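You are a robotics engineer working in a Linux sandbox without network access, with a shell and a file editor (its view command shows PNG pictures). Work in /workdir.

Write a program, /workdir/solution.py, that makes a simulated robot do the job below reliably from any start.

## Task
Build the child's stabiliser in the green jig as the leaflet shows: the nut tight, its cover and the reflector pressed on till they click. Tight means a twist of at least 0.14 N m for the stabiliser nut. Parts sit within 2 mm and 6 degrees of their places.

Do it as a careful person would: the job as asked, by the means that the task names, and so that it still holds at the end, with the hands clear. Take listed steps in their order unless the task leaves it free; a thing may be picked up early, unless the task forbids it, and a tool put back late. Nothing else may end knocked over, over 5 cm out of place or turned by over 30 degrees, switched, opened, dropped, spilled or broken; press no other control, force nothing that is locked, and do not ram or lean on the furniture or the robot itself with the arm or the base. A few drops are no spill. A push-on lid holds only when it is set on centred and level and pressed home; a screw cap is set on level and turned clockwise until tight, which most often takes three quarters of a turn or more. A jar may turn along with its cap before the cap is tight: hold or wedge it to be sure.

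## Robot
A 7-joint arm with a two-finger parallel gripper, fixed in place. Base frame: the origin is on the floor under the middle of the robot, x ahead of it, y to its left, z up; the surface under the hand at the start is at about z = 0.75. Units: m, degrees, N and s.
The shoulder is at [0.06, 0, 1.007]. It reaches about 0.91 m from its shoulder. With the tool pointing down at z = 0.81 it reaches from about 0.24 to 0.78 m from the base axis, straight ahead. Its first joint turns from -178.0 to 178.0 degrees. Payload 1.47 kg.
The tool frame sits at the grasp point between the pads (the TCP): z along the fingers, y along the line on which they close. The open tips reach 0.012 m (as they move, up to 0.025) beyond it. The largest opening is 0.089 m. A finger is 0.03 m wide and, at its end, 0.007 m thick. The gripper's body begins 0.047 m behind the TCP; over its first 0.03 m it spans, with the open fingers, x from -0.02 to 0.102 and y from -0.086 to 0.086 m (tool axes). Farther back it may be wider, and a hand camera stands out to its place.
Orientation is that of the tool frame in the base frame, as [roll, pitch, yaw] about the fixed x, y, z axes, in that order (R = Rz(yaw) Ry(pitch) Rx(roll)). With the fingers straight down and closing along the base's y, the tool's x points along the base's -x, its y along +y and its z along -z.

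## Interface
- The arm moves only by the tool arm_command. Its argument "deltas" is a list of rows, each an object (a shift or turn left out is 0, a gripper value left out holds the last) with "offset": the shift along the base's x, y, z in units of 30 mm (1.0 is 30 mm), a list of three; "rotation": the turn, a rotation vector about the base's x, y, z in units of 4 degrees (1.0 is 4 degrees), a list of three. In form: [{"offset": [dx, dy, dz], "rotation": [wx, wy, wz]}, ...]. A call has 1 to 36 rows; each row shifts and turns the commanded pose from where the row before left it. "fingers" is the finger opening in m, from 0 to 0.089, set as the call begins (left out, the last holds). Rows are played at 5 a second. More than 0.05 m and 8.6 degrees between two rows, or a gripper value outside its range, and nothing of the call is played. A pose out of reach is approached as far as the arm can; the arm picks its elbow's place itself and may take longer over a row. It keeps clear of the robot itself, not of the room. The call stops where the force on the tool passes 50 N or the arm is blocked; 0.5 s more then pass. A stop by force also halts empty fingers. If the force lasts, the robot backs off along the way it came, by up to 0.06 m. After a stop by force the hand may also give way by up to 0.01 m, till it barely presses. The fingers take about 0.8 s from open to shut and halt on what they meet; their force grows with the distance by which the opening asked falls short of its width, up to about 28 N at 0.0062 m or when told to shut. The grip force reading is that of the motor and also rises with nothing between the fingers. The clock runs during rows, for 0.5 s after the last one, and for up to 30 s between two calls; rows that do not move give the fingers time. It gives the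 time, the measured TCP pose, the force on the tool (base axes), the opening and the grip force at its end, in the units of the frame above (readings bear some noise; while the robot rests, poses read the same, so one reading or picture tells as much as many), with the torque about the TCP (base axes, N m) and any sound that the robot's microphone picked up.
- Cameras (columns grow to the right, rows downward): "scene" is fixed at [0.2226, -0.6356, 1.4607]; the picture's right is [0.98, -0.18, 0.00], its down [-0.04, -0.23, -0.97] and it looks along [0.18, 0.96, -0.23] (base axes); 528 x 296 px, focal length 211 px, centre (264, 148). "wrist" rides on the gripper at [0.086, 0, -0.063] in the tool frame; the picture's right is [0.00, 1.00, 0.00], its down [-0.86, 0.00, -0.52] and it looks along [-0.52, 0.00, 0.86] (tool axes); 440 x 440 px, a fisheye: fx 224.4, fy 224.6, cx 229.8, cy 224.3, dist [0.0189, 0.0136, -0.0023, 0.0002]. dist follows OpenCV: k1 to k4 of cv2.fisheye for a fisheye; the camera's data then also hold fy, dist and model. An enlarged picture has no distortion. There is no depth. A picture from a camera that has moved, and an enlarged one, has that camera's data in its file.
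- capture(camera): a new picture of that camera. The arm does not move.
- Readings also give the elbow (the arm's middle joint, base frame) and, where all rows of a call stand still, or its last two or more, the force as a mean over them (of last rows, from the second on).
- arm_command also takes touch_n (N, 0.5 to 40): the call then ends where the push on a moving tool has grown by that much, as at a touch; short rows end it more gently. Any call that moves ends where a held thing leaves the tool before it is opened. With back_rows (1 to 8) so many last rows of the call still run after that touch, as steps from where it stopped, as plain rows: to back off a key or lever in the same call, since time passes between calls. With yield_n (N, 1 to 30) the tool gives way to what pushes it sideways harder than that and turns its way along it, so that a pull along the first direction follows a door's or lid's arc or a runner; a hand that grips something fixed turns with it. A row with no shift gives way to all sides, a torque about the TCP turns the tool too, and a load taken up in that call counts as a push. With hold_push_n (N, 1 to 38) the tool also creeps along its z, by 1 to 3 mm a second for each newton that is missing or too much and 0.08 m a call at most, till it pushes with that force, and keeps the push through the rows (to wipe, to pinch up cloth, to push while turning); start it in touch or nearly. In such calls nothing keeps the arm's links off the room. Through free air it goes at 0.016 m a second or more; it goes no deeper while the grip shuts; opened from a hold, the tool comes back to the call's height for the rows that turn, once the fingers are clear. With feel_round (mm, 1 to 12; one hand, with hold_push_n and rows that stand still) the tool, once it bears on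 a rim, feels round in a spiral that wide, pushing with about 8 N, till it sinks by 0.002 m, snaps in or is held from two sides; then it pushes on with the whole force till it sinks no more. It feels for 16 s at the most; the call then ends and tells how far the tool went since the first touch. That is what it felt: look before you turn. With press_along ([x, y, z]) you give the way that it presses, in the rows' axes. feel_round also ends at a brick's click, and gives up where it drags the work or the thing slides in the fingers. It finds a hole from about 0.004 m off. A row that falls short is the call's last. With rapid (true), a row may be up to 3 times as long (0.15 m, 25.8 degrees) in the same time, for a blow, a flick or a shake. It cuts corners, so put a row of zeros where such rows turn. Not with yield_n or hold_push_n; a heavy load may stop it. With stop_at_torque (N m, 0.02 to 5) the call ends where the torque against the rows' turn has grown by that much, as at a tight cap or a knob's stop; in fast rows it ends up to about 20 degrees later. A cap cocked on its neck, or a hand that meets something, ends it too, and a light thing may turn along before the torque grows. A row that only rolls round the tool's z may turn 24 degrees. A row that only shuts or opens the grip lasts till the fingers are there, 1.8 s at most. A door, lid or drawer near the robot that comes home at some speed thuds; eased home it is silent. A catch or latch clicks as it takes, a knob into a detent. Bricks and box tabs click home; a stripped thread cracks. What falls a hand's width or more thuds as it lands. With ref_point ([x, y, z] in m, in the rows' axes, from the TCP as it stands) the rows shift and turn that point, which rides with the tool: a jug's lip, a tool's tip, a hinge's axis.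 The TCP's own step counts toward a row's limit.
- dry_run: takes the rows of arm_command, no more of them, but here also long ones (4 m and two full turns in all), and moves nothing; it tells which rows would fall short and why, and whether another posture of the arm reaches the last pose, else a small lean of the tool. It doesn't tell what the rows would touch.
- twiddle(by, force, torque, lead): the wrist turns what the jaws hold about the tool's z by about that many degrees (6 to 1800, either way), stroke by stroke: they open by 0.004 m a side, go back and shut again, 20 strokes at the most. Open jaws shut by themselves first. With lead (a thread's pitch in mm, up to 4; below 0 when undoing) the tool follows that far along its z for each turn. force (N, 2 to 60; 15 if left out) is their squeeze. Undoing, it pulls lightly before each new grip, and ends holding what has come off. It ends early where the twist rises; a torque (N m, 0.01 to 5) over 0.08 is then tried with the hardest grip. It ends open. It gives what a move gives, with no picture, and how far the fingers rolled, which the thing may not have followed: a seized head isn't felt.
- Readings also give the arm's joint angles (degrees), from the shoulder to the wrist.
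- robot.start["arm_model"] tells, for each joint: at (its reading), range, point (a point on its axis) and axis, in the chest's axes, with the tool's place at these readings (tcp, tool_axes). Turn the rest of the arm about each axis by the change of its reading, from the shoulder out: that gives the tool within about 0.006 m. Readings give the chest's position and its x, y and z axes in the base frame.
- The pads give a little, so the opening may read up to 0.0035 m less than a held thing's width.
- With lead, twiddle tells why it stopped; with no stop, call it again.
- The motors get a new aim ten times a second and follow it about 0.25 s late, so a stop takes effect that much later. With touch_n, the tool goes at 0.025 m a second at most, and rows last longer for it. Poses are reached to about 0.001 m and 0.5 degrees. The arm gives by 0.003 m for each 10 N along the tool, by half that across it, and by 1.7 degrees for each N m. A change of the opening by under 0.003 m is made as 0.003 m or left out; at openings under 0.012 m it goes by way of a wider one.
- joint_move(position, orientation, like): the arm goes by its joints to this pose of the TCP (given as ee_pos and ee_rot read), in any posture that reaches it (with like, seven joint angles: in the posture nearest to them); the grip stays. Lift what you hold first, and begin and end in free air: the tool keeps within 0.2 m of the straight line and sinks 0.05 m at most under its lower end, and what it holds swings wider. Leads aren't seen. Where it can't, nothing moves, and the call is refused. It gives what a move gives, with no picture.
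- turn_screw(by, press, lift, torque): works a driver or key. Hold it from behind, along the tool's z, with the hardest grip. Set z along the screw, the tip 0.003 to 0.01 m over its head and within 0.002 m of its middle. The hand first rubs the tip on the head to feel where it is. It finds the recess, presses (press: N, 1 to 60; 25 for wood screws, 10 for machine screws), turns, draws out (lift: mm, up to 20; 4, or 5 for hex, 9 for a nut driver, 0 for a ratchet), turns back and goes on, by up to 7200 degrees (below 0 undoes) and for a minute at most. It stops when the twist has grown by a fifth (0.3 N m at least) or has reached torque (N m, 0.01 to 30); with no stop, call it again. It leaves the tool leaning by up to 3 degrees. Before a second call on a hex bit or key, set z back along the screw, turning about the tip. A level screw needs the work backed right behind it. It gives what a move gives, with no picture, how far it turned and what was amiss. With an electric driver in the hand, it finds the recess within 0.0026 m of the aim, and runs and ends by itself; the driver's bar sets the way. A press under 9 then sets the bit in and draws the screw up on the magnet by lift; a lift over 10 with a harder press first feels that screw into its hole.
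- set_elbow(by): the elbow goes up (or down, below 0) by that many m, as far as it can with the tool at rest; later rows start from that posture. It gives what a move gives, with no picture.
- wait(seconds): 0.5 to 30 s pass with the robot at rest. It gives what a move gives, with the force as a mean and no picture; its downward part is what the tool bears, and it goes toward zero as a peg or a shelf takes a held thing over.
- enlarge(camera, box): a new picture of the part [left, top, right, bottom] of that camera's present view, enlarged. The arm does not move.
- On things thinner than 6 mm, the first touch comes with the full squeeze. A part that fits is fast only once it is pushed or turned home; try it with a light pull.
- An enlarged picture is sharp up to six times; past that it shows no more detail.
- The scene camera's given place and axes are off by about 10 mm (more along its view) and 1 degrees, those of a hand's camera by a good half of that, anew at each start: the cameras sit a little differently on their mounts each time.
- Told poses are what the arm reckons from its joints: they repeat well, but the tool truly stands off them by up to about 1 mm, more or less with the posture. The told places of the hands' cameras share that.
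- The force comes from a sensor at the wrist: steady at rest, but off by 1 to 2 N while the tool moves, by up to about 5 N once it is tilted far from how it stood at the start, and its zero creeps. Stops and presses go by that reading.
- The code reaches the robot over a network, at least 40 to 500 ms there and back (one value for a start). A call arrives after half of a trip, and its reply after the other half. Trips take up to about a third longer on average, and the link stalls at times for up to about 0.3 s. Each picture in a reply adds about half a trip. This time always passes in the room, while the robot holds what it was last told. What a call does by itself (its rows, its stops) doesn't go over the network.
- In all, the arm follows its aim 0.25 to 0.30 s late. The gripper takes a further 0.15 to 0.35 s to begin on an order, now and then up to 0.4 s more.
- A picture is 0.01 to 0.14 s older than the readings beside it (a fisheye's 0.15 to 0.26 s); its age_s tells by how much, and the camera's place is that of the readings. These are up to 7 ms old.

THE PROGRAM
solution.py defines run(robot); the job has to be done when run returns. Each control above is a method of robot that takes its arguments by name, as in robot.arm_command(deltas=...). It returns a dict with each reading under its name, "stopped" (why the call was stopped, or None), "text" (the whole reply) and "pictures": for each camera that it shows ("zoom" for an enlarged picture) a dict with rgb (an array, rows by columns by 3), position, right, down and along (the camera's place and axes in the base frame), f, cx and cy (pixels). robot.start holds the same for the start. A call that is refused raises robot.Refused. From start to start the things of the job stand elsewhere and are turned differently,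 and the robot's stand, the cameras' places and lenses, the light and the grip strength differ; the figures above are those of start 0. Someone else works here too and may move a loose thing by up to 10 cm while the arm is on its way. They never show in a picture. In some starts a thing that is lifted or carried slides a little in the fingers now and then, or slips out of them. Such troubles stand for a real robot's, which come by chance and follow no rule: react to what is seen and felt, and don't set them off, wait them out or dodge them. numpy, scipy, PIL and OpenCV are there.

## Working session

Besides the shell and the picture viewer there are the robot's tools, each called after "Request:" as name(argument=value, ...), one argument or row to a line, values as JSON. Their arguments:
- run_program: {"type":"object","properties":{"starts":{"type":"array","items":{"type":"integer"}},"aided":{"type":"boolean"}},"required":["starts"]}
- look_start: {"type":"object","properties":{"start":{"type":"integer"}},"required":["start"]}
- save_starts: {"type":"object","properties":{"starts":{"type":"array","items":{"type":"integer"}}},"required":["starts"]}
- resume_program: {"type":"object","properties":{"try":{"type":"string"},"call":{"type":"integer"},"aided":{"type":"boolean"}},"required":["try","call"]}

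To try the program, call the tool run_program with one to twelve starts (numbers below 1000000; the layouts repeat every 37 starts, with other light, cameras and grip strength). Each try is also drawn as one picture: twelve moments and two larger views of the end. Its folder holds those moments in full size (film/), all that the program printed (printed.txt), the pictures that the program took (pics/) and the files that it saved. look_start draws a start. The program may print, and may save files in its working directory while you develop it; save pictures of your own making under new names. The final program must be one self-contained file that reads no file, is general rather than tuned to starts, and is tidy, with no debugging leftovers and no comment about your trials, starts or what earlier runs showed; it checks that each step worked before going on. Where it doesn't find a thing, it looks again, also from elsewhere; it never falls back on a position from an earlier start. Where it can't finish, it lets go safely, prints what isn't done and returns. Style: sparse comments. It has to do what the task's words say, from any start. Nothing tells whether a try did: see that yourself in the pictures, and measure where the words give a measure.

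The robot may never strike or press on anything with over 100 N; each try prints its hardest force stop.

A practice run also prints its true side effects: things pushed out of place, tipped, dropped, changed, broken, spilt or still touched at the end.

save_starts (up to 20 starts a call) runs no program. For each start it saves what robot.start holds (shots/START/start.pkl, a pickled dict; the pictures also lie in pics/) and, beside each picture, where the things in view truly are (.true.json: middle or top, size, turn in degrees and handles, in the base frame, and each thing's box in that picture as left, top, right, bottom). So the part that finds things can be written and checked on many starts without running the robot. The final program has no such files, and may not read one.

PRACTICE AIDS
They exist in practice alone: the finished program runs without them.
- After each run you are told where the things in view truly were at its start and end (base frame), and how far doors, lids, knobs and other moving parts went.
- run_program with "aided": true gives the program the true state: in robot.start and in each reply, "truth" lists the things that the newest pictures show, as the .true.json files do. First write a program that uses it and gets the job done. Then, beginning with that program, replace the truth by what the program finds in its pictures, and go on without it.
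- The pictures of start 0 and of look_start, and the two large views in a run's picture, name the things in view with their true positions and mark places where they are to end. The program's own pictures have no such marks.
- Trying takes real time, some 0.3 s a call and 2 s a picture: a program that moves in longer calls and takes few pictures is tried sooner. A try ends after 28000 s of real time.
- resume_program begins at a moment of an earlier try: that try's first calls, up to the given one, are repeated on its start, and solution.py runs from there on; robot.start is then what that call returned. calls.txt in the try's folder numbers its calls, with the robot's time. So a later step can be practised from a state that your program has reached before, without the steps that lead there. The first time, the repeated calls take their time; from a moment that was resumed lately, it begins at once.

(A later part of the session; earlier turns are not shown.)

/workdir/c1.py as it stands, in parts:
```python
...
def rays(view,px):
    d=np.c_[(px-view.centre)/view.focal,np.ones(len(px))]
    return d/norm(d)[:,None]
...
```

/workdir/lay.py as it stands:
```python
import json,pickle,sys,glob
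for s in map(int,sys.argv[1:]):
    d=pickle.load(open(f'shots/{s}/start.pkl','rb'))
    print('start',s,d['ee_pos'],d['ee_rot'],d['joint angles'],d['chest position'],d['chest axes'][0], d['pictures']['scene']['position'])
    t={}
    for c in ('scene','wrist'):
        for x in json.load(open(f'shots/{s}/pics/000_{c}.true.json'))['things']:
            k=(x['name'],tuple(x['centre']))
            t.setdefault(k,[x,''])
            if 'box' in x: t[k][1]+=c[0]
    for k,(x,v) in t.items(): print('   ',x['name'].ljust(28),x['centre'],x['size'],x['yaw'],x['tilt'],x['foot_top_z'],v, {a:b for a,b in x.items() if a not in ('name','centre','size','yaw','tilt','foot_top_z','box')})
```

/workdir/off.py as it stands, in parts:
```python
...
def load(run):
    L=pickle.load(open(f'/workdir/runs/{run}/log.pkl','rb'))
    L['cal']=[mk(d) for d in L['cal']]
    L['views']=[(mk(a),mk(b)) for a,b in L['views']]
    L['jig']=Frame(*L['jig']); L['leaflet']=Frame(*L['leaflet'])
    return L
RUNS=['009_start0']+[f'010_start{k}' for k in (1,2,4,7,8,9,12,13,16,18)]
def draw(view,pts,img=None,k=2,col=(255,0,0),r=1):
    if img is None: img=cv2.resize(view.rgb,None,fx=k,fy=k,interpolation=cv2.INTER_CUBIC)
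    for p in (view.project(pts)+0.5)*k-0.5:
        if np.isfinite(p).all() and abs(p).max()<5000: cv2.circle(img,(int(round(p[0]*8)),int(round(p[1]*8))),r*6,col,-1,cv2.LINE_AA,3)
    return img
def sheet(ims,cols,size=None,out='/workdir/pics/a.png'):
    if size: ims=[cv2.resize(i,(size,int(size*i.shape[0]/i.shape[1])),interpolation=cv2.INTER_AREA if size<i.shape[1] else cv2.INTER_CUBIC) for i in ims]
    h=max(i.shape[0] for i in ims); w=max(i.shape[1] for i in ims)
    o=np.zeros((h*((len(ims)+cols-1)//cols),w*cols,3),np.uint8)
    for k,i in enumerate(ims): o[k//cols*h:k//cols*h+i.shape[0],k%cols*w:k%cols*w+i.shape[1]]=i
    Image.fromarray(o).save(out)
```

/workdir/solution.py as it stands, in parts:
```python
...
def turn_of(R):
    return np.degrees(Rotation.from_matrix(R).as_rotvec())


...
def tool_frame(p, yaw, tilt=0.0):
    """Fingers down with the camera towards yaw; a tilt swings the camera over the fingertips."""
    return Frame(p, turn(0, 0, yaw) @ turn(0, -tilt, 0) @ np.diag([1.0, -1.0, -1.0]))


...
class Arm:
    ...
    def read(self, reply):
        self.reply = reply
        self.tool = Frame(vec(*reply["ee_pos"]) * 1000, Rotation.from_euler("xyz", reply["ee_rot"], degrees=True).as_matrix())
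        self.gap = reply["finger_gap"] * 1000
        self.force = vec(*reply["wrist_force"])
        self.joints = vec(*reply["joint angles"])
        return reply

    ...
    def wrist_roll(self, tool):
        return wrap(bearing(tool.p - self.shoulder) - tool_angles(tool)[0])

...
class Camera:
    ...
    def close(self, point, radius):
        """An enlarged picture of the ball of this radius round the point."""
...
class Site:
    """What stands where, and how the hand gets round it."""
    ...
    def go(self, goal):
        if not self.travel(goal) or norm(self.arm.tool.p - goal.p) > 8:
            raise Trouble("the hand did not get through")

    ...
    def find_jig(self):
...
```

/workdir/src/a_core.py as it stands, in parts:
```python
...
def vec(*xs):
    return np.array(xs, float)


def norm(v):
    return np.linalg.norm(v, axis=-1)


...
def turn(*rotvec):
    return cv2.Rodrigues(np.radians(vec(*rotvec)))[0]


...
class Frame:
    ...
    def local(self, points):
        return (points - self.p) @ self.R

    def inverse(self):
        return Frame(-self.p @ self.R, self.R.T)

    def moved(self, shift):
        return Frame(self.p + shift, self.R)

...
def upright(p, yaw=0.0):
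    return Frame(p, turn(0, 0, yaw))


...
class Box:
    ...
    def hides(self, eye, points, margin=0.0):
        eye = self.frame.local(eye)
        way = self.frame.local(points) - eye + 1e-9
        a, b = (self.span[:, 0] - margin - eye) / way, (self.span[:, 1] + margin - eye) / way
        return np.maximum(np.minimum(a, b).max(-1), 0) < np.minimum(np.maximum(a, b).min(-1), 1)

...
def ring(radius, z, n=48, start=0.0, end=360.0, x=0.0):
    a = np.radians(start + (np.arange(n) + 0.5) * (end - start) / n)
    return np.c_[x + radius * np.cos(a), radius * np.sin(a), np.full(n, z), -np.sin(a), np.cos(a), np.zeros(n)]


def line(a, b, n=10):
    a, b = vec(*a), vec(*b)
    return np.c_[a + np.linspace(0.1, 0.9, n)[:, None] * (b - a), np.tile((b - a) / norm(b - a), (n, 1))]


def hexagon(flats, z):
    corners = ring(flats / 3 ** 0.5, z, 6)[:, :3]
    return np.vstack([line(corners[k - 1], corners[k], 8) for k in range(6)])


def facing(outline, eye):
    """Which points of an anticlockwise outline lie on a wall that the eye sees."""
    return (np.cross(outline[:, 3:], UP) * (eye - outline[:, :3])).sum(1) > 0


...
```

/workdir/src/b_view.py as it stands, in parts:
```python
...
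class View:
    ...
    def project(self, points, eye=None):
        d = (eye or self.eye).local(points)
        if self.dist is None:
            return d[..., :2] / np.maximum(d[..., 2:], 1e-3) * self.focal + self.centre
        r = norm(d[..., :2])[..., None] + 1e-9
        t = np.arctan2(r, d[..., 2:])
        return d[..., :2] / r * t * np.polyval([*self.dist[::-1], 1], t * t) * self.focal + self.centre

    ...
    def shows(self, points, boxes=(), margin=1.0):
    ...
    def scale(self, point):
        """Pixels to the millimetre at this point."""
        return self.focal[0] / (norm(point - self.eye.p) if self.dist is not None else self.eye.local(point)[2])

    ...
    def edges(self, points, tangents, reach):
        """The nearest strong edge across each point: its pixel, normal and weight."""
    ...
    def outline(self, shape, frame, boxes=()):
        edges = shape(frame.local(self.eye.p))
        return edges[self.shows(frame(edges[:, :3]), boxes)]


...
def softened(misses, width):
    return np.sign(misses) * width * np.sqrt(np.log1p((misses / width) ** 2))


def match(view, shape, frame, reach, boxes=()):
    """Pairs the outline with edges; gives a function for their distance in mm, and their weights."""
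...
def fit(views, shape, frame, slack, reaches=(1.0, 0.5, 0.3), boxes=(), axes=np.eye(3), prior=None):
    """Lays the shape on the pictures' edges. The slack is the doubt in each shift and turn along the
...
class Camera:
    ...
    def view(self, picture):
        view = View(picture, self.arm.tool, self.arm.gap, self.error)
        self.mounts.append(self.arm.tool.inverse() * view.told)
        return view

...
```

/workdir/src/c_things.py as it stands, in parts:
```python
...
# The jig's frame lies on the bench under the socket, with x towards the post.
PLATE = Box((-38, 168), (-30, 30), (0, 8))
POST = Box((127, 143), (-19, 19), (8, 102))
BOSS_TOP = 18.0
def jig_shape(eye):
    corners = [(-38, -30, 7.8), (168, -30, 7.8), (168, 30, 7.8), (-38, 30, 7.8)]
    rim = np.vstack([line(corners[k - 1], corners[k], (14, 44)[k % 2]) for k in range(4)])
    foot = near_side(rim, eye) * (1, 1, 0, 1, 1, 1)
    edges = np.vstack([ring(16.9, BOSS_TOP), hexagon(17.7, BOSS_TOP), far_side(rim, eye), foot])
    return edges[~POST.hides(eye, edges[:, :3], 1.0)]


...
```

```bash
cd /workdir && cat > t6.py <<'EOF'

import pickle,time
def dump(v): return dict(rgb=v.rgb,told=(v.told.p,v.told.R),eye=(v.eye.p,v.eye.R),tool=(v.tool.p,v.tool.R),gap=v.gap,focal=v.focal,centre=v.centre,dist=v.dist)
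def run(robot):
    np.set_printoptions(precision=2,suppress=True,linewidth=170)
    s=Site(robot)
    s.find_jig()
    A=[];B=[]
    stations = [(60, 10, (30, -50, 210), 125), (120, 0, (0, -30, 160), 70), (180, 28, (10, 0, 170), 70),
                    (180, 0, (0, 0, 135), 60), (180, -18, (20, -10, 200), 125), (235, 0, (0, -10, 140), 60),
                    (-50, 0, (-20, -30, 170), 70), (0, 20, (-40, -30, 170), 70)]
    poses = [(tool_frame(s.jig(place), s.jig.yaw + yaw, tilt), radius) for yaw, tilt, place, radius in stations]
    for tool, radius in sorted(poses, key=lambda pose: s.arm.wrist_roll(pose[0])):
        s.go(tool)
        a=s.camera.close(s.jig(radius - 55, 0, 12), radius); j=s.arm.joints
        s.arm.read(robot.wait(seconds=2))
        b=s.camera.close(s.jig(radius - 55, 0, 12), radius)
        sh=cv2.phaseCorrelate(a.smooth.mean(2),b.smooth.mean(2))[0]
        print(b.told.p-a.told.p,turn_of(b.told.R@a.told.R.T),np.array(sh),s.arm.joints)
        A.append(a);B.append(b)
    pickle.dump(dict(views=[],cal=[dump(v) for v in A],cal2=[dump(v) for v in B],jig=(s.jig.p,s.jig.R),leaflet=(s.leaflet.p,s.leaflet.R)),open('log.pkl','wb'))
EOF
cat src/[a-d]_*.py t6.py > solution.py
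```

```text
(no output)
```

Request:
run_program(
  starts=[2,4],
)

```text
start 2: the program ran to its end; ended at 58 s after 40 calls; force stops 0; side effects: none; picture: runs/011_start2/film.png
truly, at the start (base frame, m): stabiliser axle bolt middle [0.325, 0.552, 0.782], turned -26.0 degrees; stabiliser washer middle [0.579, 0.141, 0.771], turned -53.0 degrees; brass wheel bush middle [0.378, 0.607, 0.767], turned 52.0 degrees; pink stabiliser wheel middle [0.244, 0.706, 0.766], turned 43.0 degrees; stabiliser washer middle [0.606, 0.105, 0.771], turned -53.0 degrees; white stabiliser leg middle [0.677, 0.168, 0.79], turned -55.0 degrees; stabiliser washer middle [0.634, 0.069, 0.771], turned -53.0 degrees; stabiliser nut middle [0.318, 0.487, 0.754], turned 50.0 degrees; black nut cover middle [0.421, 0.274, 0.759], turned 119.0 degrees; washer peg board middle [0.606, 0.105, 0.762], turned -53.0 degrees
truly, at the end (base frame, m): stabiliser axle bolt middle [0.325, 0.552, 0.782], turned -26.0 degrees; stabiliser washer middle [0.579, 0.141, 0.771], turned -53.0 degrees; brass wheel bush middle [0.378, 0.607, 0.767], turned 52.0 degrees; pink stabiliser wheel middle [0.244, 0.706, 0.766], turned 43.0 degrees; white stabiliser leg middle [0.677, 0.168, 0.79], turned -55.0 degrees; stabiliser nut middle [0.318, 0.487, 0.754], turned 50.0 degrees; black nut cover middle [0.421, 0.274, 0.759], turned 119.0 degrees; stabiliser leaflet middle [0.592, 0.464, 0.883], turned -45.0 degrees; washer peg board middle [0.606, 0.105, 0.762], turned -53.0 degrees; leg rest middle [0.674, 0.172, 0.778], turned -55.0 degrees; reflector rest middle [0.743, 0.219, 0.756], turned -45.0 degrees
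[-0.1 -0.1 -0.1] [-0.01  0.01 -0.  ] [-0.47 -0.29] [  43.4   14.5    2.   110.7   -0.6   54.9 -144.4]
[ 0.   0.  -0.1] [-0.    0.01  0.01] [-0.2   0.19] [ 57.   11.7  -7.3 105.5 -18.1  65.4 -77.2]
[0. 0. 0.] [-0.01 -0.   -0.  ] [ 0.06 -0.02] [  37.    18.2   -4.   102.7   30.8   68.6 -115.8]
[0.1 0.  0.1] [ 0.    0.01 -0.01] [-0.22 -0.46] [ 50.9  16.6  -6.1 108.9   2.2  54.7 -91.3]
[0. 0. 0.] [0.   0.   0.01] [-0.17 -0.01] [ 55.5   9.5 -10.6 114.3   2.2  56.4 -31.4]
[0. 0. 0.] [-0.    0.01  0.01] [-0.03 -0.14] [ 54.9  -3.1 -11.1 123.   -7.1  51.6  32.7]
[ 0.  -0.1  0. ] [0.   0.   0.01] [0.17 0.09] [ 68.1  11.9 -11.1 110.3 -19.4  63.4 111.6]
[0. 0. 0.] [-0.01 -0.    0.02] [-0.04 -0.25] [ 61.6   9.3 -14.9 113.    2.9  58.2 140.3]

start 4: the program ran to its end; ended at 62 s after 40 calls; force stops 0; side effects: none; picture: runs/011_start4/film.png
truly, at the start (base frame, m): stabiliser axle bolt middle [0.217, 0.735, 0.782], turned -33.0 degrees; stabiliser washer middle [0.596, 0.212, 0.771], turned -43.0 degrees; brass wheel bush middle [0.332, 0.538, 0.767], turned -13.0 degrees; pink stabiliser wheel middle [0.281, 0.638, 0.766], turned -132.0 degrees; stabiliser washer middle [0.629, 0.181, 0.771], turned -43.0 degrees; white stabiliser leg middle [0.646, 0.278, 0.79], turned -42.0 degrees; stabiliser washer middle [0.661, 0.15, 0.771], turned -43.0 degrees; stabiliser nut middle [0.334, 0.462, 0.754], turned -31.0 degrees; black nut cover middle [0.426, 0.343, 0.759], turned 152.0 degrees; washer peg board middle [0.629, 0.181, 0.762], turned -43.0 degrees
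truly, at the end (base frame, m): stabiliser axle bolt middle [0.217, 0.735, 0.782], turned -33.0 degrees; stabiliser washer middle [0.596, 0.212, 0.771], turned -43.0 degrees; brass wheel bush middle [0.332, 0.538, 0.767], turned -13.0 degrees; pink stabiliser wheel middle [0.281, 0.638, 0.766], turned -132.0 degrees; white stabiliser leg middle [0.646, 0.278, 0.79], turned -42.0 degrees; stabiliser nut middle [0.334, 0.462, 0.754], turned -31.0 degrees; black nut cover middle [0.426, 0.343, 0.759], turned 152.0 degrees; stabiliser leaflet middle [0.592, 0.535, 0.883], turned -45.0 degrees; leg rest middle [0.642, 0.282, 0.778], turned -42.0 degrees; washer peg board middle [0.629, 0.181, 0.762], turned -43.0 degrees; reflector rest middle [0.743, 0.29, 0.756], turned -45.0 degrees
[ 0.  -0.1 -0.1] [ 0.    0.01 -0.01] [-0.17  0.32] [  45.7   23.8    7.3   98.2   -3.7   58.4 -136. ]
[-0.1  0.   0.1] [0.01 0.   0.01] [ 0.2  -0.21] [ 58.5  22.2  -2.3  91.3 -17.9  71.  -71.8]
[0.  0.  0.1] [ 0.   -0.01 -0.  ] [ 0.63 -0.29] [  37.5   24.7    4.    94.7   28.9   65.8 -107.2]
[0. 0. 0.] [ 0.  0. -0.] [-0.02 -0.36] [ 53.3  25.5  -2.   96.4   1.3  58.1 -84.1]
[0. 0. 0.] [-0.   -0.    0.01] [ 0.12 -0.25] [ 60.2  18.2  -9.2 103.    3.2  58.9 -25.1]
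[ 0.   0.  -0.1] [-0.    0.01  0.  ] [-0.43 -0.22] [ 65.2   5.9 -14.7 113.3  -5.3  53.1  38.6]
[0.  0.  0.1] [0.01 0.   0.01] [-0.11 -0.06] [ 80.8  24.7 -21.1  94.5 -11.5  68.3 111. ]
[0. 0. 0.] [-0.    0.    0.01] [-0.03  0.33] [ 75.7  19.7 -24.7 101.1   9.2  61.  142.8]
```

```bash
cd /workdir && cat > c2.py <<'EOF'
from off import *
from c1 import rays
def matches(views):
    sift=cv2.SIFT_create(3000,contrastThreshold=0.005)
    F=[]
    for v in views:
        k,d=sift.detectAndCompute(cv2.cvtColor(v.rgb,cv2.COLOR_RGB2GRAY),None); F.append((np.array([x.pt for x in k])-0.25,d))
    M=[]
    for i in range(len(views)):
        for j in range(i):
            m=[x for x,y in cv2.BFMatcher().knnMatch(F[i][1],F[j][1],k=2) if x.distance<0.7*y.distance]
            if len(m)<5: continue
            M.append((i,j,F[i][0][[x.queryIdx for x in m]],F[j][0][[x.trainIdx for x in m]]))
    return M
def tri(views,eyes,i,j,a,b):
    A,B=eyes[i],eyes[j]
    da,db=rays(views[i],a)@A.R.T,rays(views[j],b)@B.R.T; n=np.cross(da,db); nn=norm(n); w=B.p-A.p
    s=(np.cross(w,db)*n).sum(1)/nn**2
    return n@w/nn,A.p+da*s[:,None]
for run in sys.argv[1:]:
    L=load(run); V=L['cal']; M=matches(V)
    print([v.rgb.shape for v in V][:2],[v.focal[0] for v in V])
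    def eyes(x): return [v.told*Frame(x[:3],turn(*x[3:6])) for v in V]
    res=lambda x:np.concatenate([tri(V,eyes(x),*m)[0] for m in M])
    x=np.zeros(6)
    for sc in (5,1,0.25): x=least_squares(res,x,loss='cauchy',f_scale=sc).x
    print(x)
    M2=[]
    for m in M:
        e,P=tri(V,eyes(x),*m); ok=(abs(e)<2)&(abs(P[:,2]-800)<100)
        b=ok&(abs(P[:,2]-750)<4)
        if ok.sum()>5: print(m[:2],len(e),ok.sum(),np.percentile(e[ok],[25,50,75]),b.sum(),np.percentile(P[b,2],[25,50,75]) if b.any() else ''); M2.append((m[0],m[1],m[2][ok],m[3][ok]))
EOF
python3 c2.py 011_start4 011_start2
```

```text
[(440, 440, 3), (440, 440, 3)] [np.float64(755.5), np.float64(396.6), np.float64(773.5), np.float64(728.0), np.float64(625.7), np.float64(392.4), np.float64(719.2), np.float64(683.3)]
[ 1.73 -1.67  3.45  0.07  0.36  0.02]
(1, 0) 60 44 [-0.15 -0.02  0.26] 29 [750.43 750.76 751.55]
(2, 0) 60 40 [-0.48 -0.13  0.07] 35 [750.22 750.7  751.55]
(2, 1) 51 39 [-0.23  0.04  0.47] 28 [749.5  750.82 751.51]
(3, 0) 68 50 [-0.06  0.16  0.32] 36 [750.42 750.78 751.32]
(3, 1) 73 59 [-0.09  0.26  0.51] 26 [749.28 749.81 750.85]
(3, 2) 86 67 [0.01 0.13 0.34] 56 [749.14 750.22 750.79]
(4, 0) 44 27 [-0.36 -0.06  0.13] 21 [750.48 750.85 751.12]
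(4, 1) 39 34 [-0.19  0.12  0.41] 19 [750.85 751.78 753.19]
(4, 2) 83 73 [-0.22 -0.05  0.12] 47 [750.02 750.97 751.75]
(4, 3) 70 58 [-0.23 -0.    0.33] 44 [749.16 749.71 750.28]
(5, 0) 26 9 [-0.72 -0.37 -0.  ] 8 [750.04 750.39 750.56]
(5, 1) 84 67 [-0.43  0.06  0.25] 34 [749.4  749.81 750.23]
(5, 2) 53 36 [-0.12  0.07  0.27] 31 [749.4  749.88 750.3 ]
(5, 3) 24 13 [-0.29 -0.14  0.11] 13 [749.45 749.92 750.29]
(5, 4) 56 42 [-0.13  0.05  0.44] 33 [749.93 750.26 750.72]
(6, 0) 41 33 [-0.44 -0.17  0.07] 25 [750.11 750.69 751.05]
(6, 1) 31 22 [-0.22  0.    0.37] 16 [749.74 750.51 750.73]
(6, 2) 72 62 [-0.38 -0.1   0.12] 52 [750.19 750.62 751.56]
(6, 3) 32 28 [-0.06  0.09  0.36] 24 [749.93 750.35 750.83]
(6, 4) 50 41 [-0.34 -0.02  0.05] 32 [750.33 750.73 750.91]
(6, 5) 29 25 [-0.37 -0.06  0.19] 21 [749.05 749.84 751.97]
(7, 0) 58 53 [-0.26 -0.14  0.01] 43 [749.53 750.05 750.38]
(7, 1) 24 21 [-0.04  0.05  0.31] 19 [749.84 750.55 751.12]
(7, 2) 42 32 [-0.06  0.27  0.43] 31 [749.99 750.41 750.89]
(7, 3) 23 14 [0.09 0.17 0.3 ] 13 [750.06 750.18 750.56]
(7, 4) 39 29 [-0.13  0.02  0.31] 27 [750.07 750.36 750.61]
(7, 5) 44 25 [-0.18 -0.13  0.12] 25 [750.01 750.52 751.07]
(7, 6) 47 38 [0.01 0.09 0.27] 31 [749.65 750.79 751.38]
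[(440, 440, 3), (440, 440, 3)] [np.float64(756.2), np.float64(398.6), np.float64(773.5), np.float64(728.7), np.float64(622.3), np.float64(393.0), np.float64(721.3), np.float64(681.5)]
[-6.36  3.48  7.52 -0.37 -0.41 -0.06]
(1, 0) 20 8 [-0.19 -0.    0.3 ] 3 [751.38 752.63 753.21]
(2, 0) 10 7 [-0.26 -0.07  0.1 ] 4 [750.12 750.58 751.15]
(2, 1) 43 35 [-0.16  0.03  0.18] 22 [749.7  750.93 751.56]
(3, 0) 17 7 [-0.09  0.26  0.48] 2 [750.51 750.76 751.01]
(3, 1) 29 21 [-0.56 -0.1   0.3 ] 11 [750.32 751.39 751.9 ]
(3, 2) 34 23 [-0.25 -0.03  0.16] 17 [751.06 751.4  752.83]
(4, 1) 40 28 [-0.41 -0.03  0.19] 12 [750.52 750.87 751.75]
(4, 2) 62 52 [-0.07  0.08  0.32] 27 [750.77 751.69 752.91]
(4, 3) 35 26 [-0.23 -0.04  0.15] 16 [751.73 752.04 752.19]
(5, 1) 57 42 [-0.3  -0.02  0.15] 14 [750.73 751.21 751.87]
(5, 2) 43 31 [-0.37 -0.01  0.27] 22 [750.78 751.26 752.48]
(5, 4) 37 26 [-0.12  0.13  0.39] 18 [750.41 751.11 751.66]
(6, 0) 16 8 [-0.62 -0.36 -0.02] 1 [751.45 751.45 751.45]
(6, 1) 26 6 [-0.29  0.13  0.68] 0 
(6, 2) 16 10 [-0.37 -0.08  0.32] 4 [748.04 748.81 749.5 ]
(6, 3) 17 6 [0.02 0.15 0.15] 1 [750.6 750.6 750.6]
(6, 4) 20 9 [0.18 0.18 0.23] 1 [751.25 751.25 751.25]
(6, 5) 26 12 [-0.05  0.19  0.47] 6 [749.65 751.81 753.13]
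(7, 0) 32 19 [-0.18  0.02  0.05] 9 [751.09 751.36 751.61]
(7, 1) 31 19 [-0.42 -0.06  0.15] 8 [750.59 751.04 751.45]
(7, 2) 18 11 [-0.17  0.03  0.21] 8 [750.32 750.51 750.66]
(7, 4) 16 7 [0.01 0.14 0.36] 4 [751.09 751.33 751.39]
(7, 5) 27 15 [-0.19 -0.1   0.24] 10 [750.03 750.81 751.48]
(7, 6) 22 11 [-0.63 -0.48 -0.28] 2 [750.54 750.68 750.82]
```

```bash
cd /workdir && cat > c3.py <<'EOF'
from off import *
L=load('009_start0'); ims=[]
for v in L['cal'][:8]:
    e=v.outline(jig_shape,L['jig'])
    ims.append(draw(v,L['jig'](e[::2,:3]),k=1.5,r=1))
sheet([ims[k] for k in (0,1,2,3,4,7)],3)
EOF
python3 c3.py
```

```text
(no output)
```

View /workdir/pics/a.png

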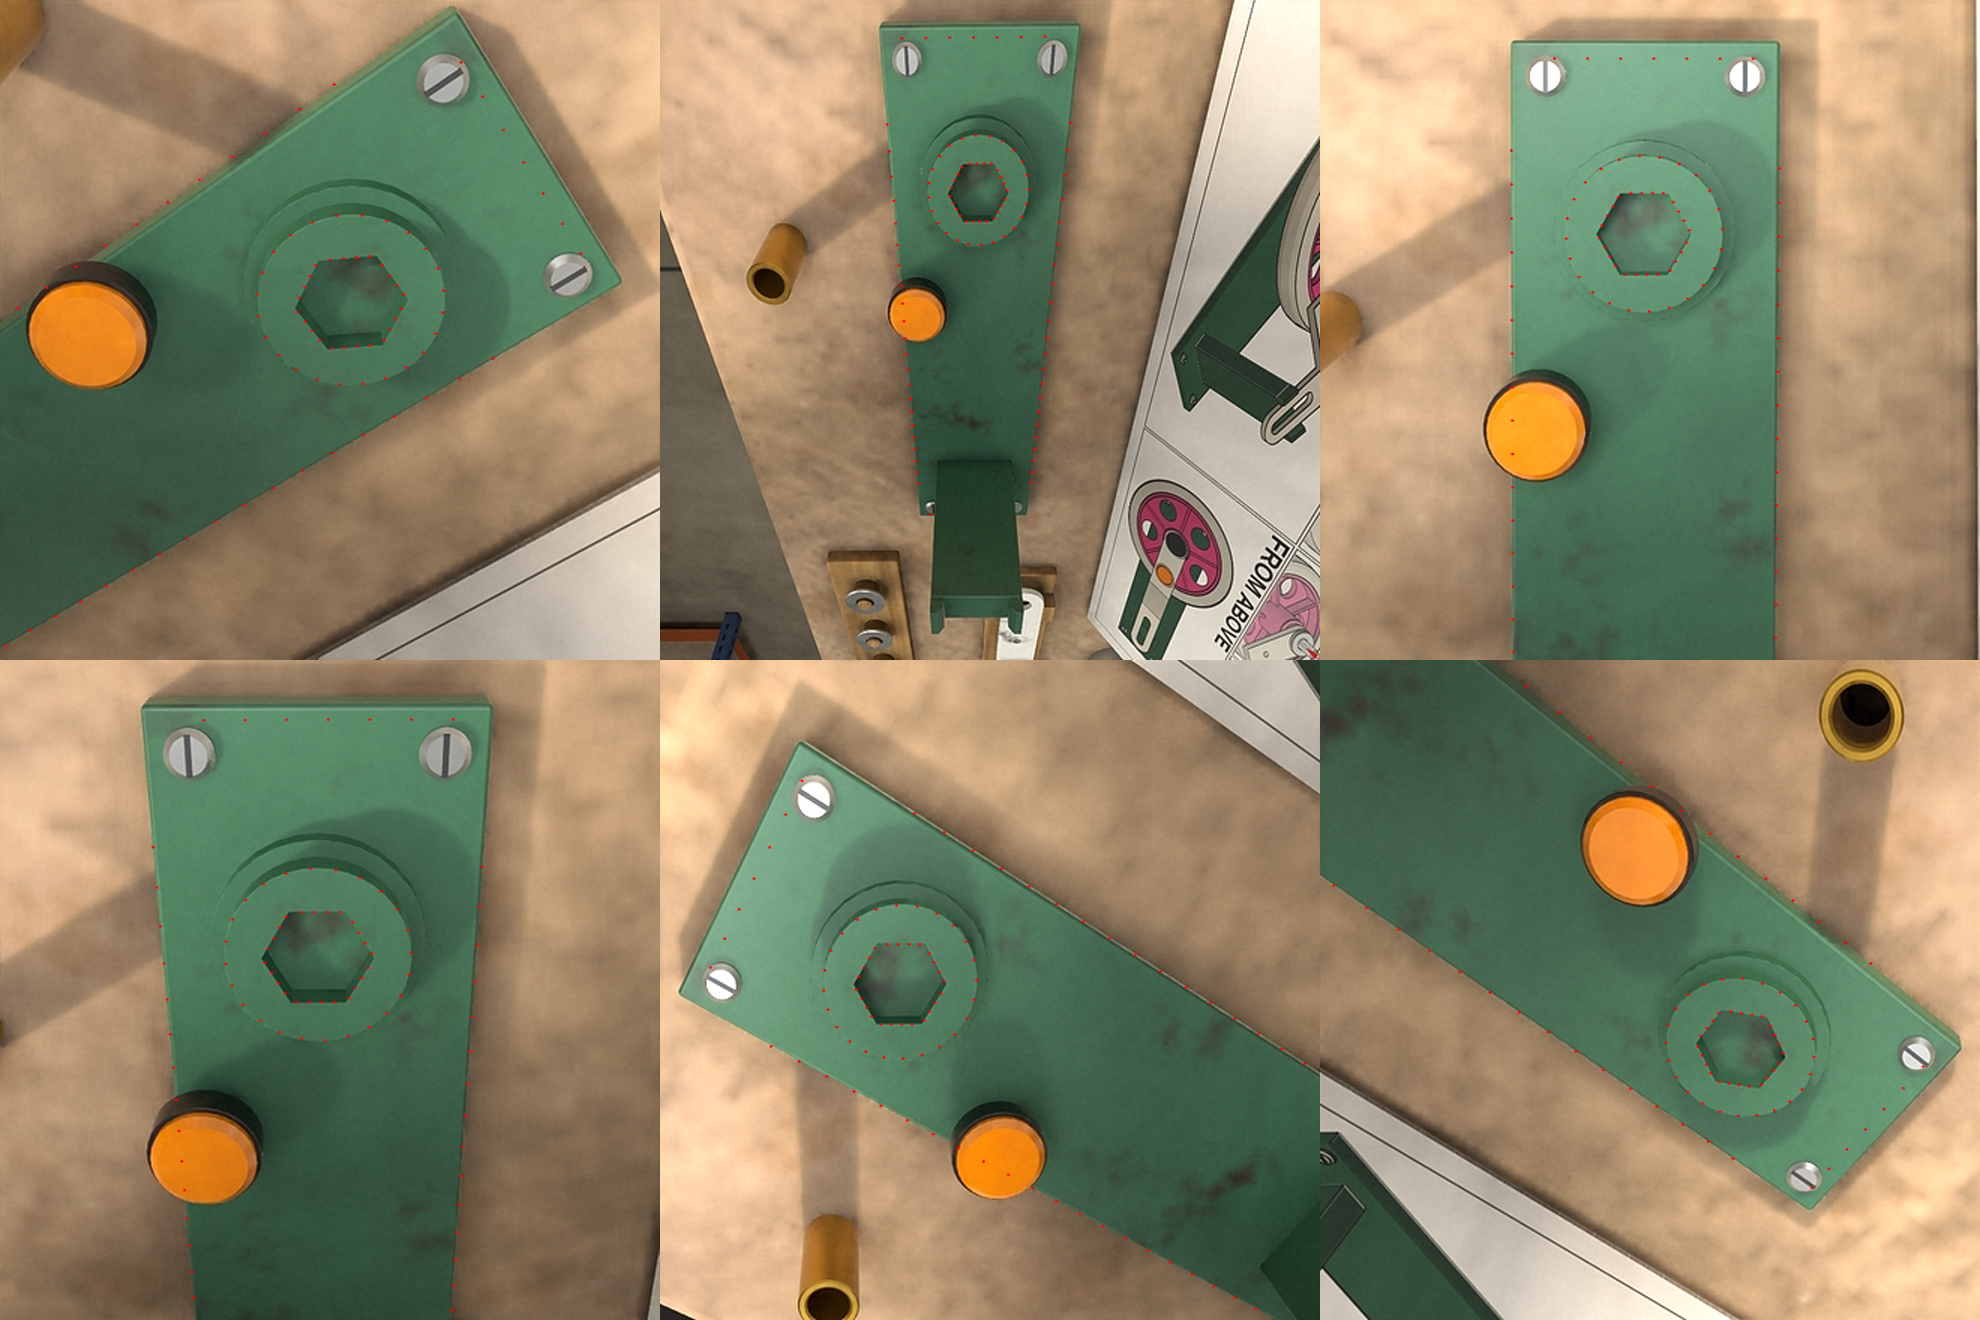

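```bash
cd /workdir && cat > c4.py <<'EOF'
from off import *
names='x0 x1 hw top bossr bossz af sx0 sx1 sy sr sz footgrow'.split()
q0=np.array([-42,168,30,7.8,16.9,18,17.7,-35,161,23,4.5,8.3,0])
def parts(q,eye):
    x0,x1,hw,top,br,bz,af,sx0,sx1,sy,sr,sz,fg=q
    def rim(g,z):
        c=[(x0-g,-hw-g,z),(x1+g,-hw-g,z),(x1+g,hw+g,z),(x0-g,hw+g,z)]
        return np.vstack([line(c[k-1],c[k],(20,44)[k%2]) for k in range(4)])
    r0=rim(0,top); f=facing(r0,eye)
    return [ring(br,bz),hexagon(af,bz),r0,rim(fg,0)]+[ring(sr,sz,16,x=x)+(0,y,0,0,0,0) for x in (sx0,sx1) for y in (-sy,sy)],f
def allp(q,eye):
    P,f=parts(q,eye); keep=np.concatenate([np.ones(96,bool),~f,f,np.ones(64,bool)])
    cls=np.concatenate([np.full(len(p),k) for k,p in enumerate(P)])
    return np.vstack(P),keep,cls
Ls=[load(r) for r in RUNS]
X=[]
for L in Ls:
    v=L['cal'][0]; E=v.told.inverse()*v.eye
    X.append(np.r_[L['jig'].p,L['jig'].yaw,E.p,turn_of(E.R)])
X=np.array(X); q=q0.copy()
un=lambda x:(upright(x[:3],x[3]),Frame(x[4:7],turn(*x[7:])))
for it,reach in enumerate((2,1.5,1,0.7,0.5,0.4,0.4)):
    D=[]
    for L,x in zip(Ls,X):
        J,E=un(x); d=[]
        for v in L['cal']:
            v.eye=v.told*E; eye=J.local(v.eye.p); e,keep,cls=allp(q,eye)
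            keep&=v.shows(J(e[:,:3]))&~POST.hides(eye,e[:,:3],1.)
            px,ac,w=v.edges(J(e[keep,:3]),e[keep,3:]@J.R.T,reach)
            d.append((v,keep,px,ac,w,v.scale(J.p),cls[keep]))
        D.append(d)
    def res(x,e,d,soft=True):
        J,E=un(x); P=J(e[:,:3]); o=[]
        for v,keep,px,ac,w,sc,c in d:
            m=((v.project(P[keep],v.told*E)-px)*ac).sum(1)/sc
            o.append(softened(m,reach/2)*w if soft else m)
        return np.concatenate(o)
    z=vec(0,0,300)
    if it<1:
        q=least_squares(lambda q:np.concatenate([res(x,allp(q,z)[0],d) for x,d in zip(X,D)]+[(q-q0)*0.05]),q,method='lm').x
    else:
        from scipy.sparse import lil_matrix
        def f(y):
            e=allp(y[:len(q)],z)[0]
            return np.concatenate([res(x,e,d) for x,d in zip(y[len(q):].reshape(-1,10),D)]+[(y[:len(q)]-q0)*0.05])
        y=np.r_[q,X.ravel()]; n=[len(res(x,allp(q,z)[0],d)) for x,d in zip(X,D)]
        S=lil_matrix((sum(n)+len(q),len(y)),dtype=int); S[:,:len(q)]=1; a=0
        for k,m in enumerate(n): S[a:a+m,len(q)+10*k:len(q)+10*k+10]=1; a+=m
        from scipy.optimize._numdiff import approx_derivative
        for _ in range(5):
            Jm=approx_derivative(f,y,method='2-point',abs_step=1e-4,sparsity=S).toarray(); y=y-np.linalg.solve(Jm.T@Jm+1e-3*np.eye(len(y)),Jm.T@f(y))*0.9
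        q=y[:len(q)]; X=y[len(q):].reshape(-1,10)
    print(dict(zip(names,q.round(2).tolist())))
print(X)
e=allp(q,z)[0]
r=np.concatenate([res(x,e,d,False) for x,d in zip(X,D)]); c=np.concatenate([a[6] for d in D for a in d]); w=np.concatenate([a[4] for d in D for a in d])
for k in range(8): s=(c==k)&(w>.5); print(k,(c==k).sum(),s.sum(),np.median(abs(r[s])).round(3))
pickle.dump((q,X),open('jigfit.pkl','wb'))
EOF
time python3 c4.py
```

```text
{'x0': -41.72, 'x1': 167.97, 'hw': 29.84, 'top': 8.05, 'bossr': 16.95, 'bossz': 18.04, 'af': 17.67, 'sx0': -34.47, 'sx1': 160.42, 'sy': 22.3, 'sr': 3.85, 'sz': 8.8, 'footgrow': -0.04}
{'x0': -41.56, 'x1': 167.45, 'hw': 29.73, 'top': 8.88, 'bossr': 16.86, 'bossz': 19.02, 'af': 17.57, 'sx0': -34.24, 'sx1': 159.76, 'sy': 22.13, 'sr': 3.79, 'sz': 9.8, 'footgrow': -0.27}
{'x0': -41.57, 'x1': 167.41, 'hw': 29.73, 'top': 9.19, 'bossr': 16.86, 'bossz': 19.32, 'af': 17.57, 'sx0': -34.29, 'sx1': 159.75, 'sy': 22.13, 'sr': 3.8, 'sz': 10.07, 'footgrow': -0.3}
{'x0': -41.58, 'x1': 167.43, 'hw': 29.75, 'top': 9.25, 'bossr': 16.87, 'bossz': 19.38, 'af': 17.58, 'sx0': -34.37, 'sx1': 159.74, 'sy': 22.16, 'sr': 3.85, 'sz': 10.11, 'footgrow': -0.32}
{'x0': -41.61, 'x1': 167.45, 'hw': 29.78, 'top': 9.22, 'bossr': 16.87, 'bossz': 19.38, 'af': 17.58, 'sx0': -34.44, 'sx1': 159.71, 'sy': 22.17, 'sr': 3.87, 'sz': 10.21, 'footgrow': -0.33}
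{'x0': -41.63, 'x1': 167.49, 'hw': 29.8, 'top': 9.15, 'bossr': 16.88, 'bossz': 19.36, 'af': 17.58, 'sx0': -34.48, 'sx1': 159.65, 'sy': 22.17, 'sr': 3.89, 'sz': 10.35, 'footgrow': -0.36}
{'x0': -41.65, 'x1': 167.52, 'hw': 29.81, 'top': 9.13, 'bossr': 16.88, 'bossz': 19.35, 'af': 17.58, 'sx0': -34.5, 'sx1': 159.59, 'sy': 22.17, 'sr': 3.89, 'sz': 10.47, 'footgrow': -0.37}
[[459.93 346.63 748.78 -45.04   3.81   3.96   4.51   0.37  -0.79   0.35]
 [459.62 488.18 749.04 -44.85   4.94   3.86  -9.29  -0.04   0.12  -0.52]
 [423.84 381.72 748.92 -45.1   -5.85   2.98   7.6   -0.44  -0.55  -0.07]
 [424.59 452.9  748.83 -45.01   2.28  -2.42   3.67  -0.1    0.22   0.  ]
 [460.07 416.27 748.36 -45.09  -4.32   3.17  15.8    0.64  -0.01   0.25]
 [424.32 452.94 748.74 -44.85  -0.29   6.3   -6.1    0.15   0.28   0.25]
 [281.65 452.5  748.23 -44.85  -6.91   0.85  -0.48   0.2   -0.16   0.47]
 [424.24 381.49 748.57 -45.1    1.07   5.92  -1.18  -0.18   0.01   0.34]
 [425.05 523.23 748.56 -44.88   1.04  -3.54  -4.25  -0.08  -0.21   0.05]
 [460.29 487.66 749.13 -45.02  -1.61   3.12   3.88   0.21  -0.36  -0.39]
 [424.06 311.03 748.53 -44.93  13.32   0.58   1.34  -0.51  -0.17   0.09]]
0 4176 3591 0.096
1 4176 4142 0.081
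2 5754 5724 0.144
3 1712 1670 0.176
4 1353 1313 0.303
5 1363 1347 0.302
6 88 88 0.217
7 126 126 0.334
real	0m10.644s
user	0m13.531s
sys	0m0.826s
```

```bash
cd /workdir && python3 - <<'EOF'
import re
s=open('src/c_things.py').read()
s=s.replace("PLATE = Box((-38, 168)","PLATE = Box((-42, 168)")
s=s.replace("corners = [(-38, -30, 7.8), (168, -30, 7.8), (168, 30, 7.8), (-38, 30, 7.8)]","corners = [(-41.7, -29.8, 7.8), (167.6, -29.8, 7.8), (167.6, 29.8, 7.8), (-41.7, 29.8, 7.8)]")
s=s.replace("hexagon(17.7, BOSS_TOP)","hexagon(17.6, BOSS_TOP)")
open('src/c_things.py','w').write(s)
EOF
cat > c5.py <<'EOF'
from off import *
for run in RUNS:
    L=load(run); views=L['cal']; J=L['jig']
    seen=[fit([v],jig_shape,J,(3,3,6,1,1,2),(2.5,1.2,0.6))[0] for v in views]
    unpack=lambda x:(J.moved(x[:3]) * upright((0, 0, 0), x[3]), Frame(x[4:7], turn(*x[7:])))
    x=np.zeros(10)
    for reach in (1.0,0.6,0.4,0.3):
        pairs=[match(view, jig_shape, way, reach) for view, way in zip(views, seen)]
        def misses(x):
            jig, error = unpack(x)
            return np.concatenate([softened(miss(jig, view.told * error), reach) * weight for view, (miss, weight) in zip(views, pairs)] + [x[4:7] / 20, x[7:] / 3])
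        x=least_squares(misses,x,method='lm').x
        jig,error=unpack(x)
        for v in views: v.eye=v.told*error
        seen=[fit([view], jig_shape, jig, (0.4, 0.4, 0.4, 0, 0, 0), (0.6,))[0] for view in views]
    print(run,jig.p,round(jig.yaw,2),x[4:],np.array([norm((w.p-jig.p)[:2]) for w in seen]),np.array([(w.p-jig.p)[2] for w in seen]).round(1))
EOF
python3 c5.py
```

```text
009_start0 [459.93 346.62 750.03] -45.03 [ 3.58  3.89  4.37  0.36 -0.73  0.37] [0.15 0.12 0.11 0.24 0.16 0.06 0.07 0.13] [-0.2  0.5  0.1  0.6 -1.1 -1.   0.7 -0. ]
010_start1 [459.64 488.19 750.34] -44.84 [ 4.91  3.88 -9.38 -0.03  0.14 -0.52] [0.03 0.03 0.09 0.01 0.07 0.27 0.04 0.18] [ 0.1 -0.2  0.2  0.  -0.1 -1.   0.   0.4]
010_start2 [423.83 381.73 750.16] -45.09 [-5.81  2.9   7.56 -0.45 -0.56 -0.08] [0.18 0.13 0.04 0.2  0.2  0.23 0.2  0.14] [ 0.5  0.2  0.4  0.4 -0.7 -1.  -0.3  0.2]
010_start4 [424.63 452.9  749.96] -45.04 [ 2.07 -2.43  3.58 -0.09  0.28  0.03] [0.77 0.15 0.04 0.1  0.08 0.24 0.1  0.27] [-0.3 -0.6  0.1 -0.1 -0.1 -1.2 -0.  -0.1]
010_start7 [460.08 416.26 749.61] -45.09 [-4.41  3.21 15.75  0.66  0.02  0.26] [0.06 0.14 0.06 0.19 0.13 0.46 0.39 0.05] [ 0.2  0.1  0.   0.3 -0.5 -1.8  0.5  0. ]
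010_start8 [424.36 452.93 749.82] -44.87 [-0.18  6.24 -6.26  0.15  0.26  0.26] [0.18 0.21 0.08 0.35 0.28 0.14 0.2  0.17] [ 0.2  0.5 -0.   0.4 -0.9 -0.8  0.1 -0.1]
010_start9 [281.64 452.56 749.46] -44.83 [-6.96  0.46 -0.58  0.12 -0.13  0.47] [0.06 0.17 0.02 0.25 0.18 0.29 0.24] [-0.   0.7  0.5  0.4 -0.1 -1.1 -0.6]
010_start12 [424.26 381.5  749.79] -45.11 [ 1.24  5.79 -1.3  -0.21 -0.02  0.33] [0.06 0.05 0.04 0.26 0.01 0.11 0.12 0.18] [-0.  -0.1 -0.   0.4  0.5 -0.7 -0.  -0.1]
010_start13 [425.11 523.29 749.62] -44.87 [ 1.04 -3.76 -4.47 -0.11 -0.18  0.03] [0.43 0.02 0.02 0.1  0.15 0.5  0.21 0.12] [-0.7  0.1  0.3 -0.1 -0.6  1.2  0.8 -0.1]
010_start16 [460.3  487.67 750.31] -45.01 [-1.61  2.87  3.83  0.16 -0.35 -0.4 ] [0.23 0.12 0.04 0.22 0.26 0.11 0.06 0.17] [ 0.4  0.4  0.1  0.5 -0.7 -1.5  0.1  0.2]
010_start18 [424.09 310.99 749.65] -44.9 [13.01  0.53  1.21 -0.51 -0.08  0.09] [0.02 0.06 0.06 0.09 0.1  0.31 0.17 0.08] [ 0.2 -0.2 -0.3  0.2 -0.6 -0.8  0.5  0.1]
```

```bash
cd /workdir && cat base.py | head -60; python3 -c "
import pickle
L=pickle.load(open('runs/008_start0/log.pkl','rb'))
print([(k,t) for k,(t,l,p) in enumerate(L) if p.get('dist') is None])
"; python3 lay.py 2>&1 | head -30
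```

```text
import numpy as np, cv2, time, pickle
from scipy.spatial.transform import Rotation as Rot

def down(yaw):
    return Rot.from_euler('xyz',[180,0,yaw],degrees=True).as_matrix()
class Arm:
    def __init__(s, robot):
        s.r=robot; s.take(robot.start)
    def take(s,r):
        if 'ee_pos' in r:
            s.last=r
            s.p=np.array(r['ee_pos'],float); s.R=Rot.from_euler('xyz',r['ee_rot'],degrees=True).as_matrix()
        return r
    def go(s,p,R=None,step=0.04,fingers=None,**kw):
        R=s.R if R is None else R
        d=np.array(p)-s.p; w=np.degrees(Rot.from_matrix(R@s.R.T).as_rotvec())
        n=int(max(1,np.ceil(np.linalg.norm(d)/step),np.ceil(np.linalg.norm(w)/8)))
        rows=[dict(offset=list(map(float,d/n/0.03)),rotation=list(map(float,w/n/4)))]*n
        if fingers is not None: kw['fingers']=fingers
        while rows:
            r=s.take(s.r.arm_command(deltas=rows[:36],**kw)); rows=rows[36:]
        return r

class Kin:
    def __init__(s,start):
        m=start['arm_model']
        s.at=np.array(m['at']); s.lim=np.array(m['range'])
        c=np.array(start['chest position'])
        s.pt=np.array(m['point'])+c; s.ax=np.array(m['axis']); s.ax/=np.linalg.norm(s.ax,axis=1)[:,None]
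        s.tcp=np.array(m['tcp'])+c; s.R0=Rot.from_euler('xyz',start['ee_rot'],degrees=True).as_matrix()
    def fk(s,q):
        R=np.eye(3); t=np.zeros(3); P=[];A=[]
        for k in range(7):
            P.append(R@s.pt[k]+t); A.append(R@s.ax[k])
            Q=cv2.Rodrigues(s.ax[k]*np.radians(q[k]-s.at[k]))[0]
            t=t+R@(s.pt[k]-Q@s.pt[k]); R=R@Q
        return R@s.tcp+t,R@s.R0,np.array(P),np.array(A)
    def ik(s,p,R,q0=None):
        az=np.degrees(np.arctan2(p[1]-s.pt[0][1],p[0]-s.pt[0][0]))
        if q0 is None:
            yaw=np.degrees(np.arctan2(R[1,0],R[0,0]))
            q0=[az,20,0,90,0,70,(az-yaw+180)%360-180]
        q=np.array(q0,float)
        for i in range(60):
            t,Rt,P,A=s.fk(q)
            e=np.r_[p-t,0.3*cv2.Rodrigues(R@Rt.T)[0].ravel()]
            if np.linalg.norm(e)<2e-4: return q
            J=np.r_[np.cross(A,t-P).T,0.3*A.T]
            dq=np.degrees(J.T@np.linalg.solve(J@J.T+1e-4*np.eye(6),e))
            q=np.clip(q+dq*min(1,20/np.abs(dq).max()),s.lim[:,0]+3,s.lim[:,1]-3)
        return None
def rpy(R): return [float(x) for x in Rot.from_matrix(R).as_euler('xyz',degrees=True)]

class View:
    def __init__(s,pic):
        s.rgb=pic['rgb']; s.p0=np.array(pic['position'],float)
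        U,_,V=np.linalg.svd(np.c_[pic['right'],pic['down'],pic['along']]); s.R0=U@V
        s.f=np.array([pic['f'],pic.get('fy',pic['f'])]); s.c=np.array([pic['cx'],pic['cy']])-0.5; s.dist=pic.get('dist')
        s.mount(np.zeros(6))
    def mount(s,m):
[(1, 'sock'), (2, 'jig'), (4, 'sock'), (5, 'jig'), (7, 'sock'), (8, 'jig'), (10, 'sock'), (11, 'jig'), (13, 'sock'), (14, 'jig'), (16, 'sock'), (17, 'jig'), (19, 'sock'), (20, 'jig'), (22, 'sock'), (23, 'jig'), (25, 'sock'), (26, 'jig'), (27, 'post'), (29, 'sock'), (30, 'jig'), (31, 'post'), (33, 'sock'), (34, 'jig'), (35, 'post'), (37, 'sock'), (38, 'jig'), (39, 'bolt'), (40, 'bolt'), (41, 'bolt'), (42, 'bush'), (43, 'bush'), (44, 'bush'), (45, 'wheel'), (46, 'wheel'), (47, 'wheel'), (48, 'nut'), (49, 'nut'), (50, 'nut'), (51, 'cover'), (52, 'cover'), (53, 'cover'), (54, 'refl'), (55, 'refl'), (56, 'refl'), (57, 'washer'), (58, 'washer'), (59, 'washer'), (60, 'leg'), (61, 'legend'), (62, 'leg'), (63, 'legend'), (64, 'leg'), (65, 'legend')]
```

```bash
cd /workdir && python3 - <<'EOF'
from off import *
L=pickle.load(open('runs/008_start0/log.pkl','rb'))
sheet([L[k][2]['rgb'] for k in (39,40,41,42,43,45,46,47,48,49,51,52,54,55,57,58,60,62,63,35)],5,390)
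EOF
```

```text
(no output)
```

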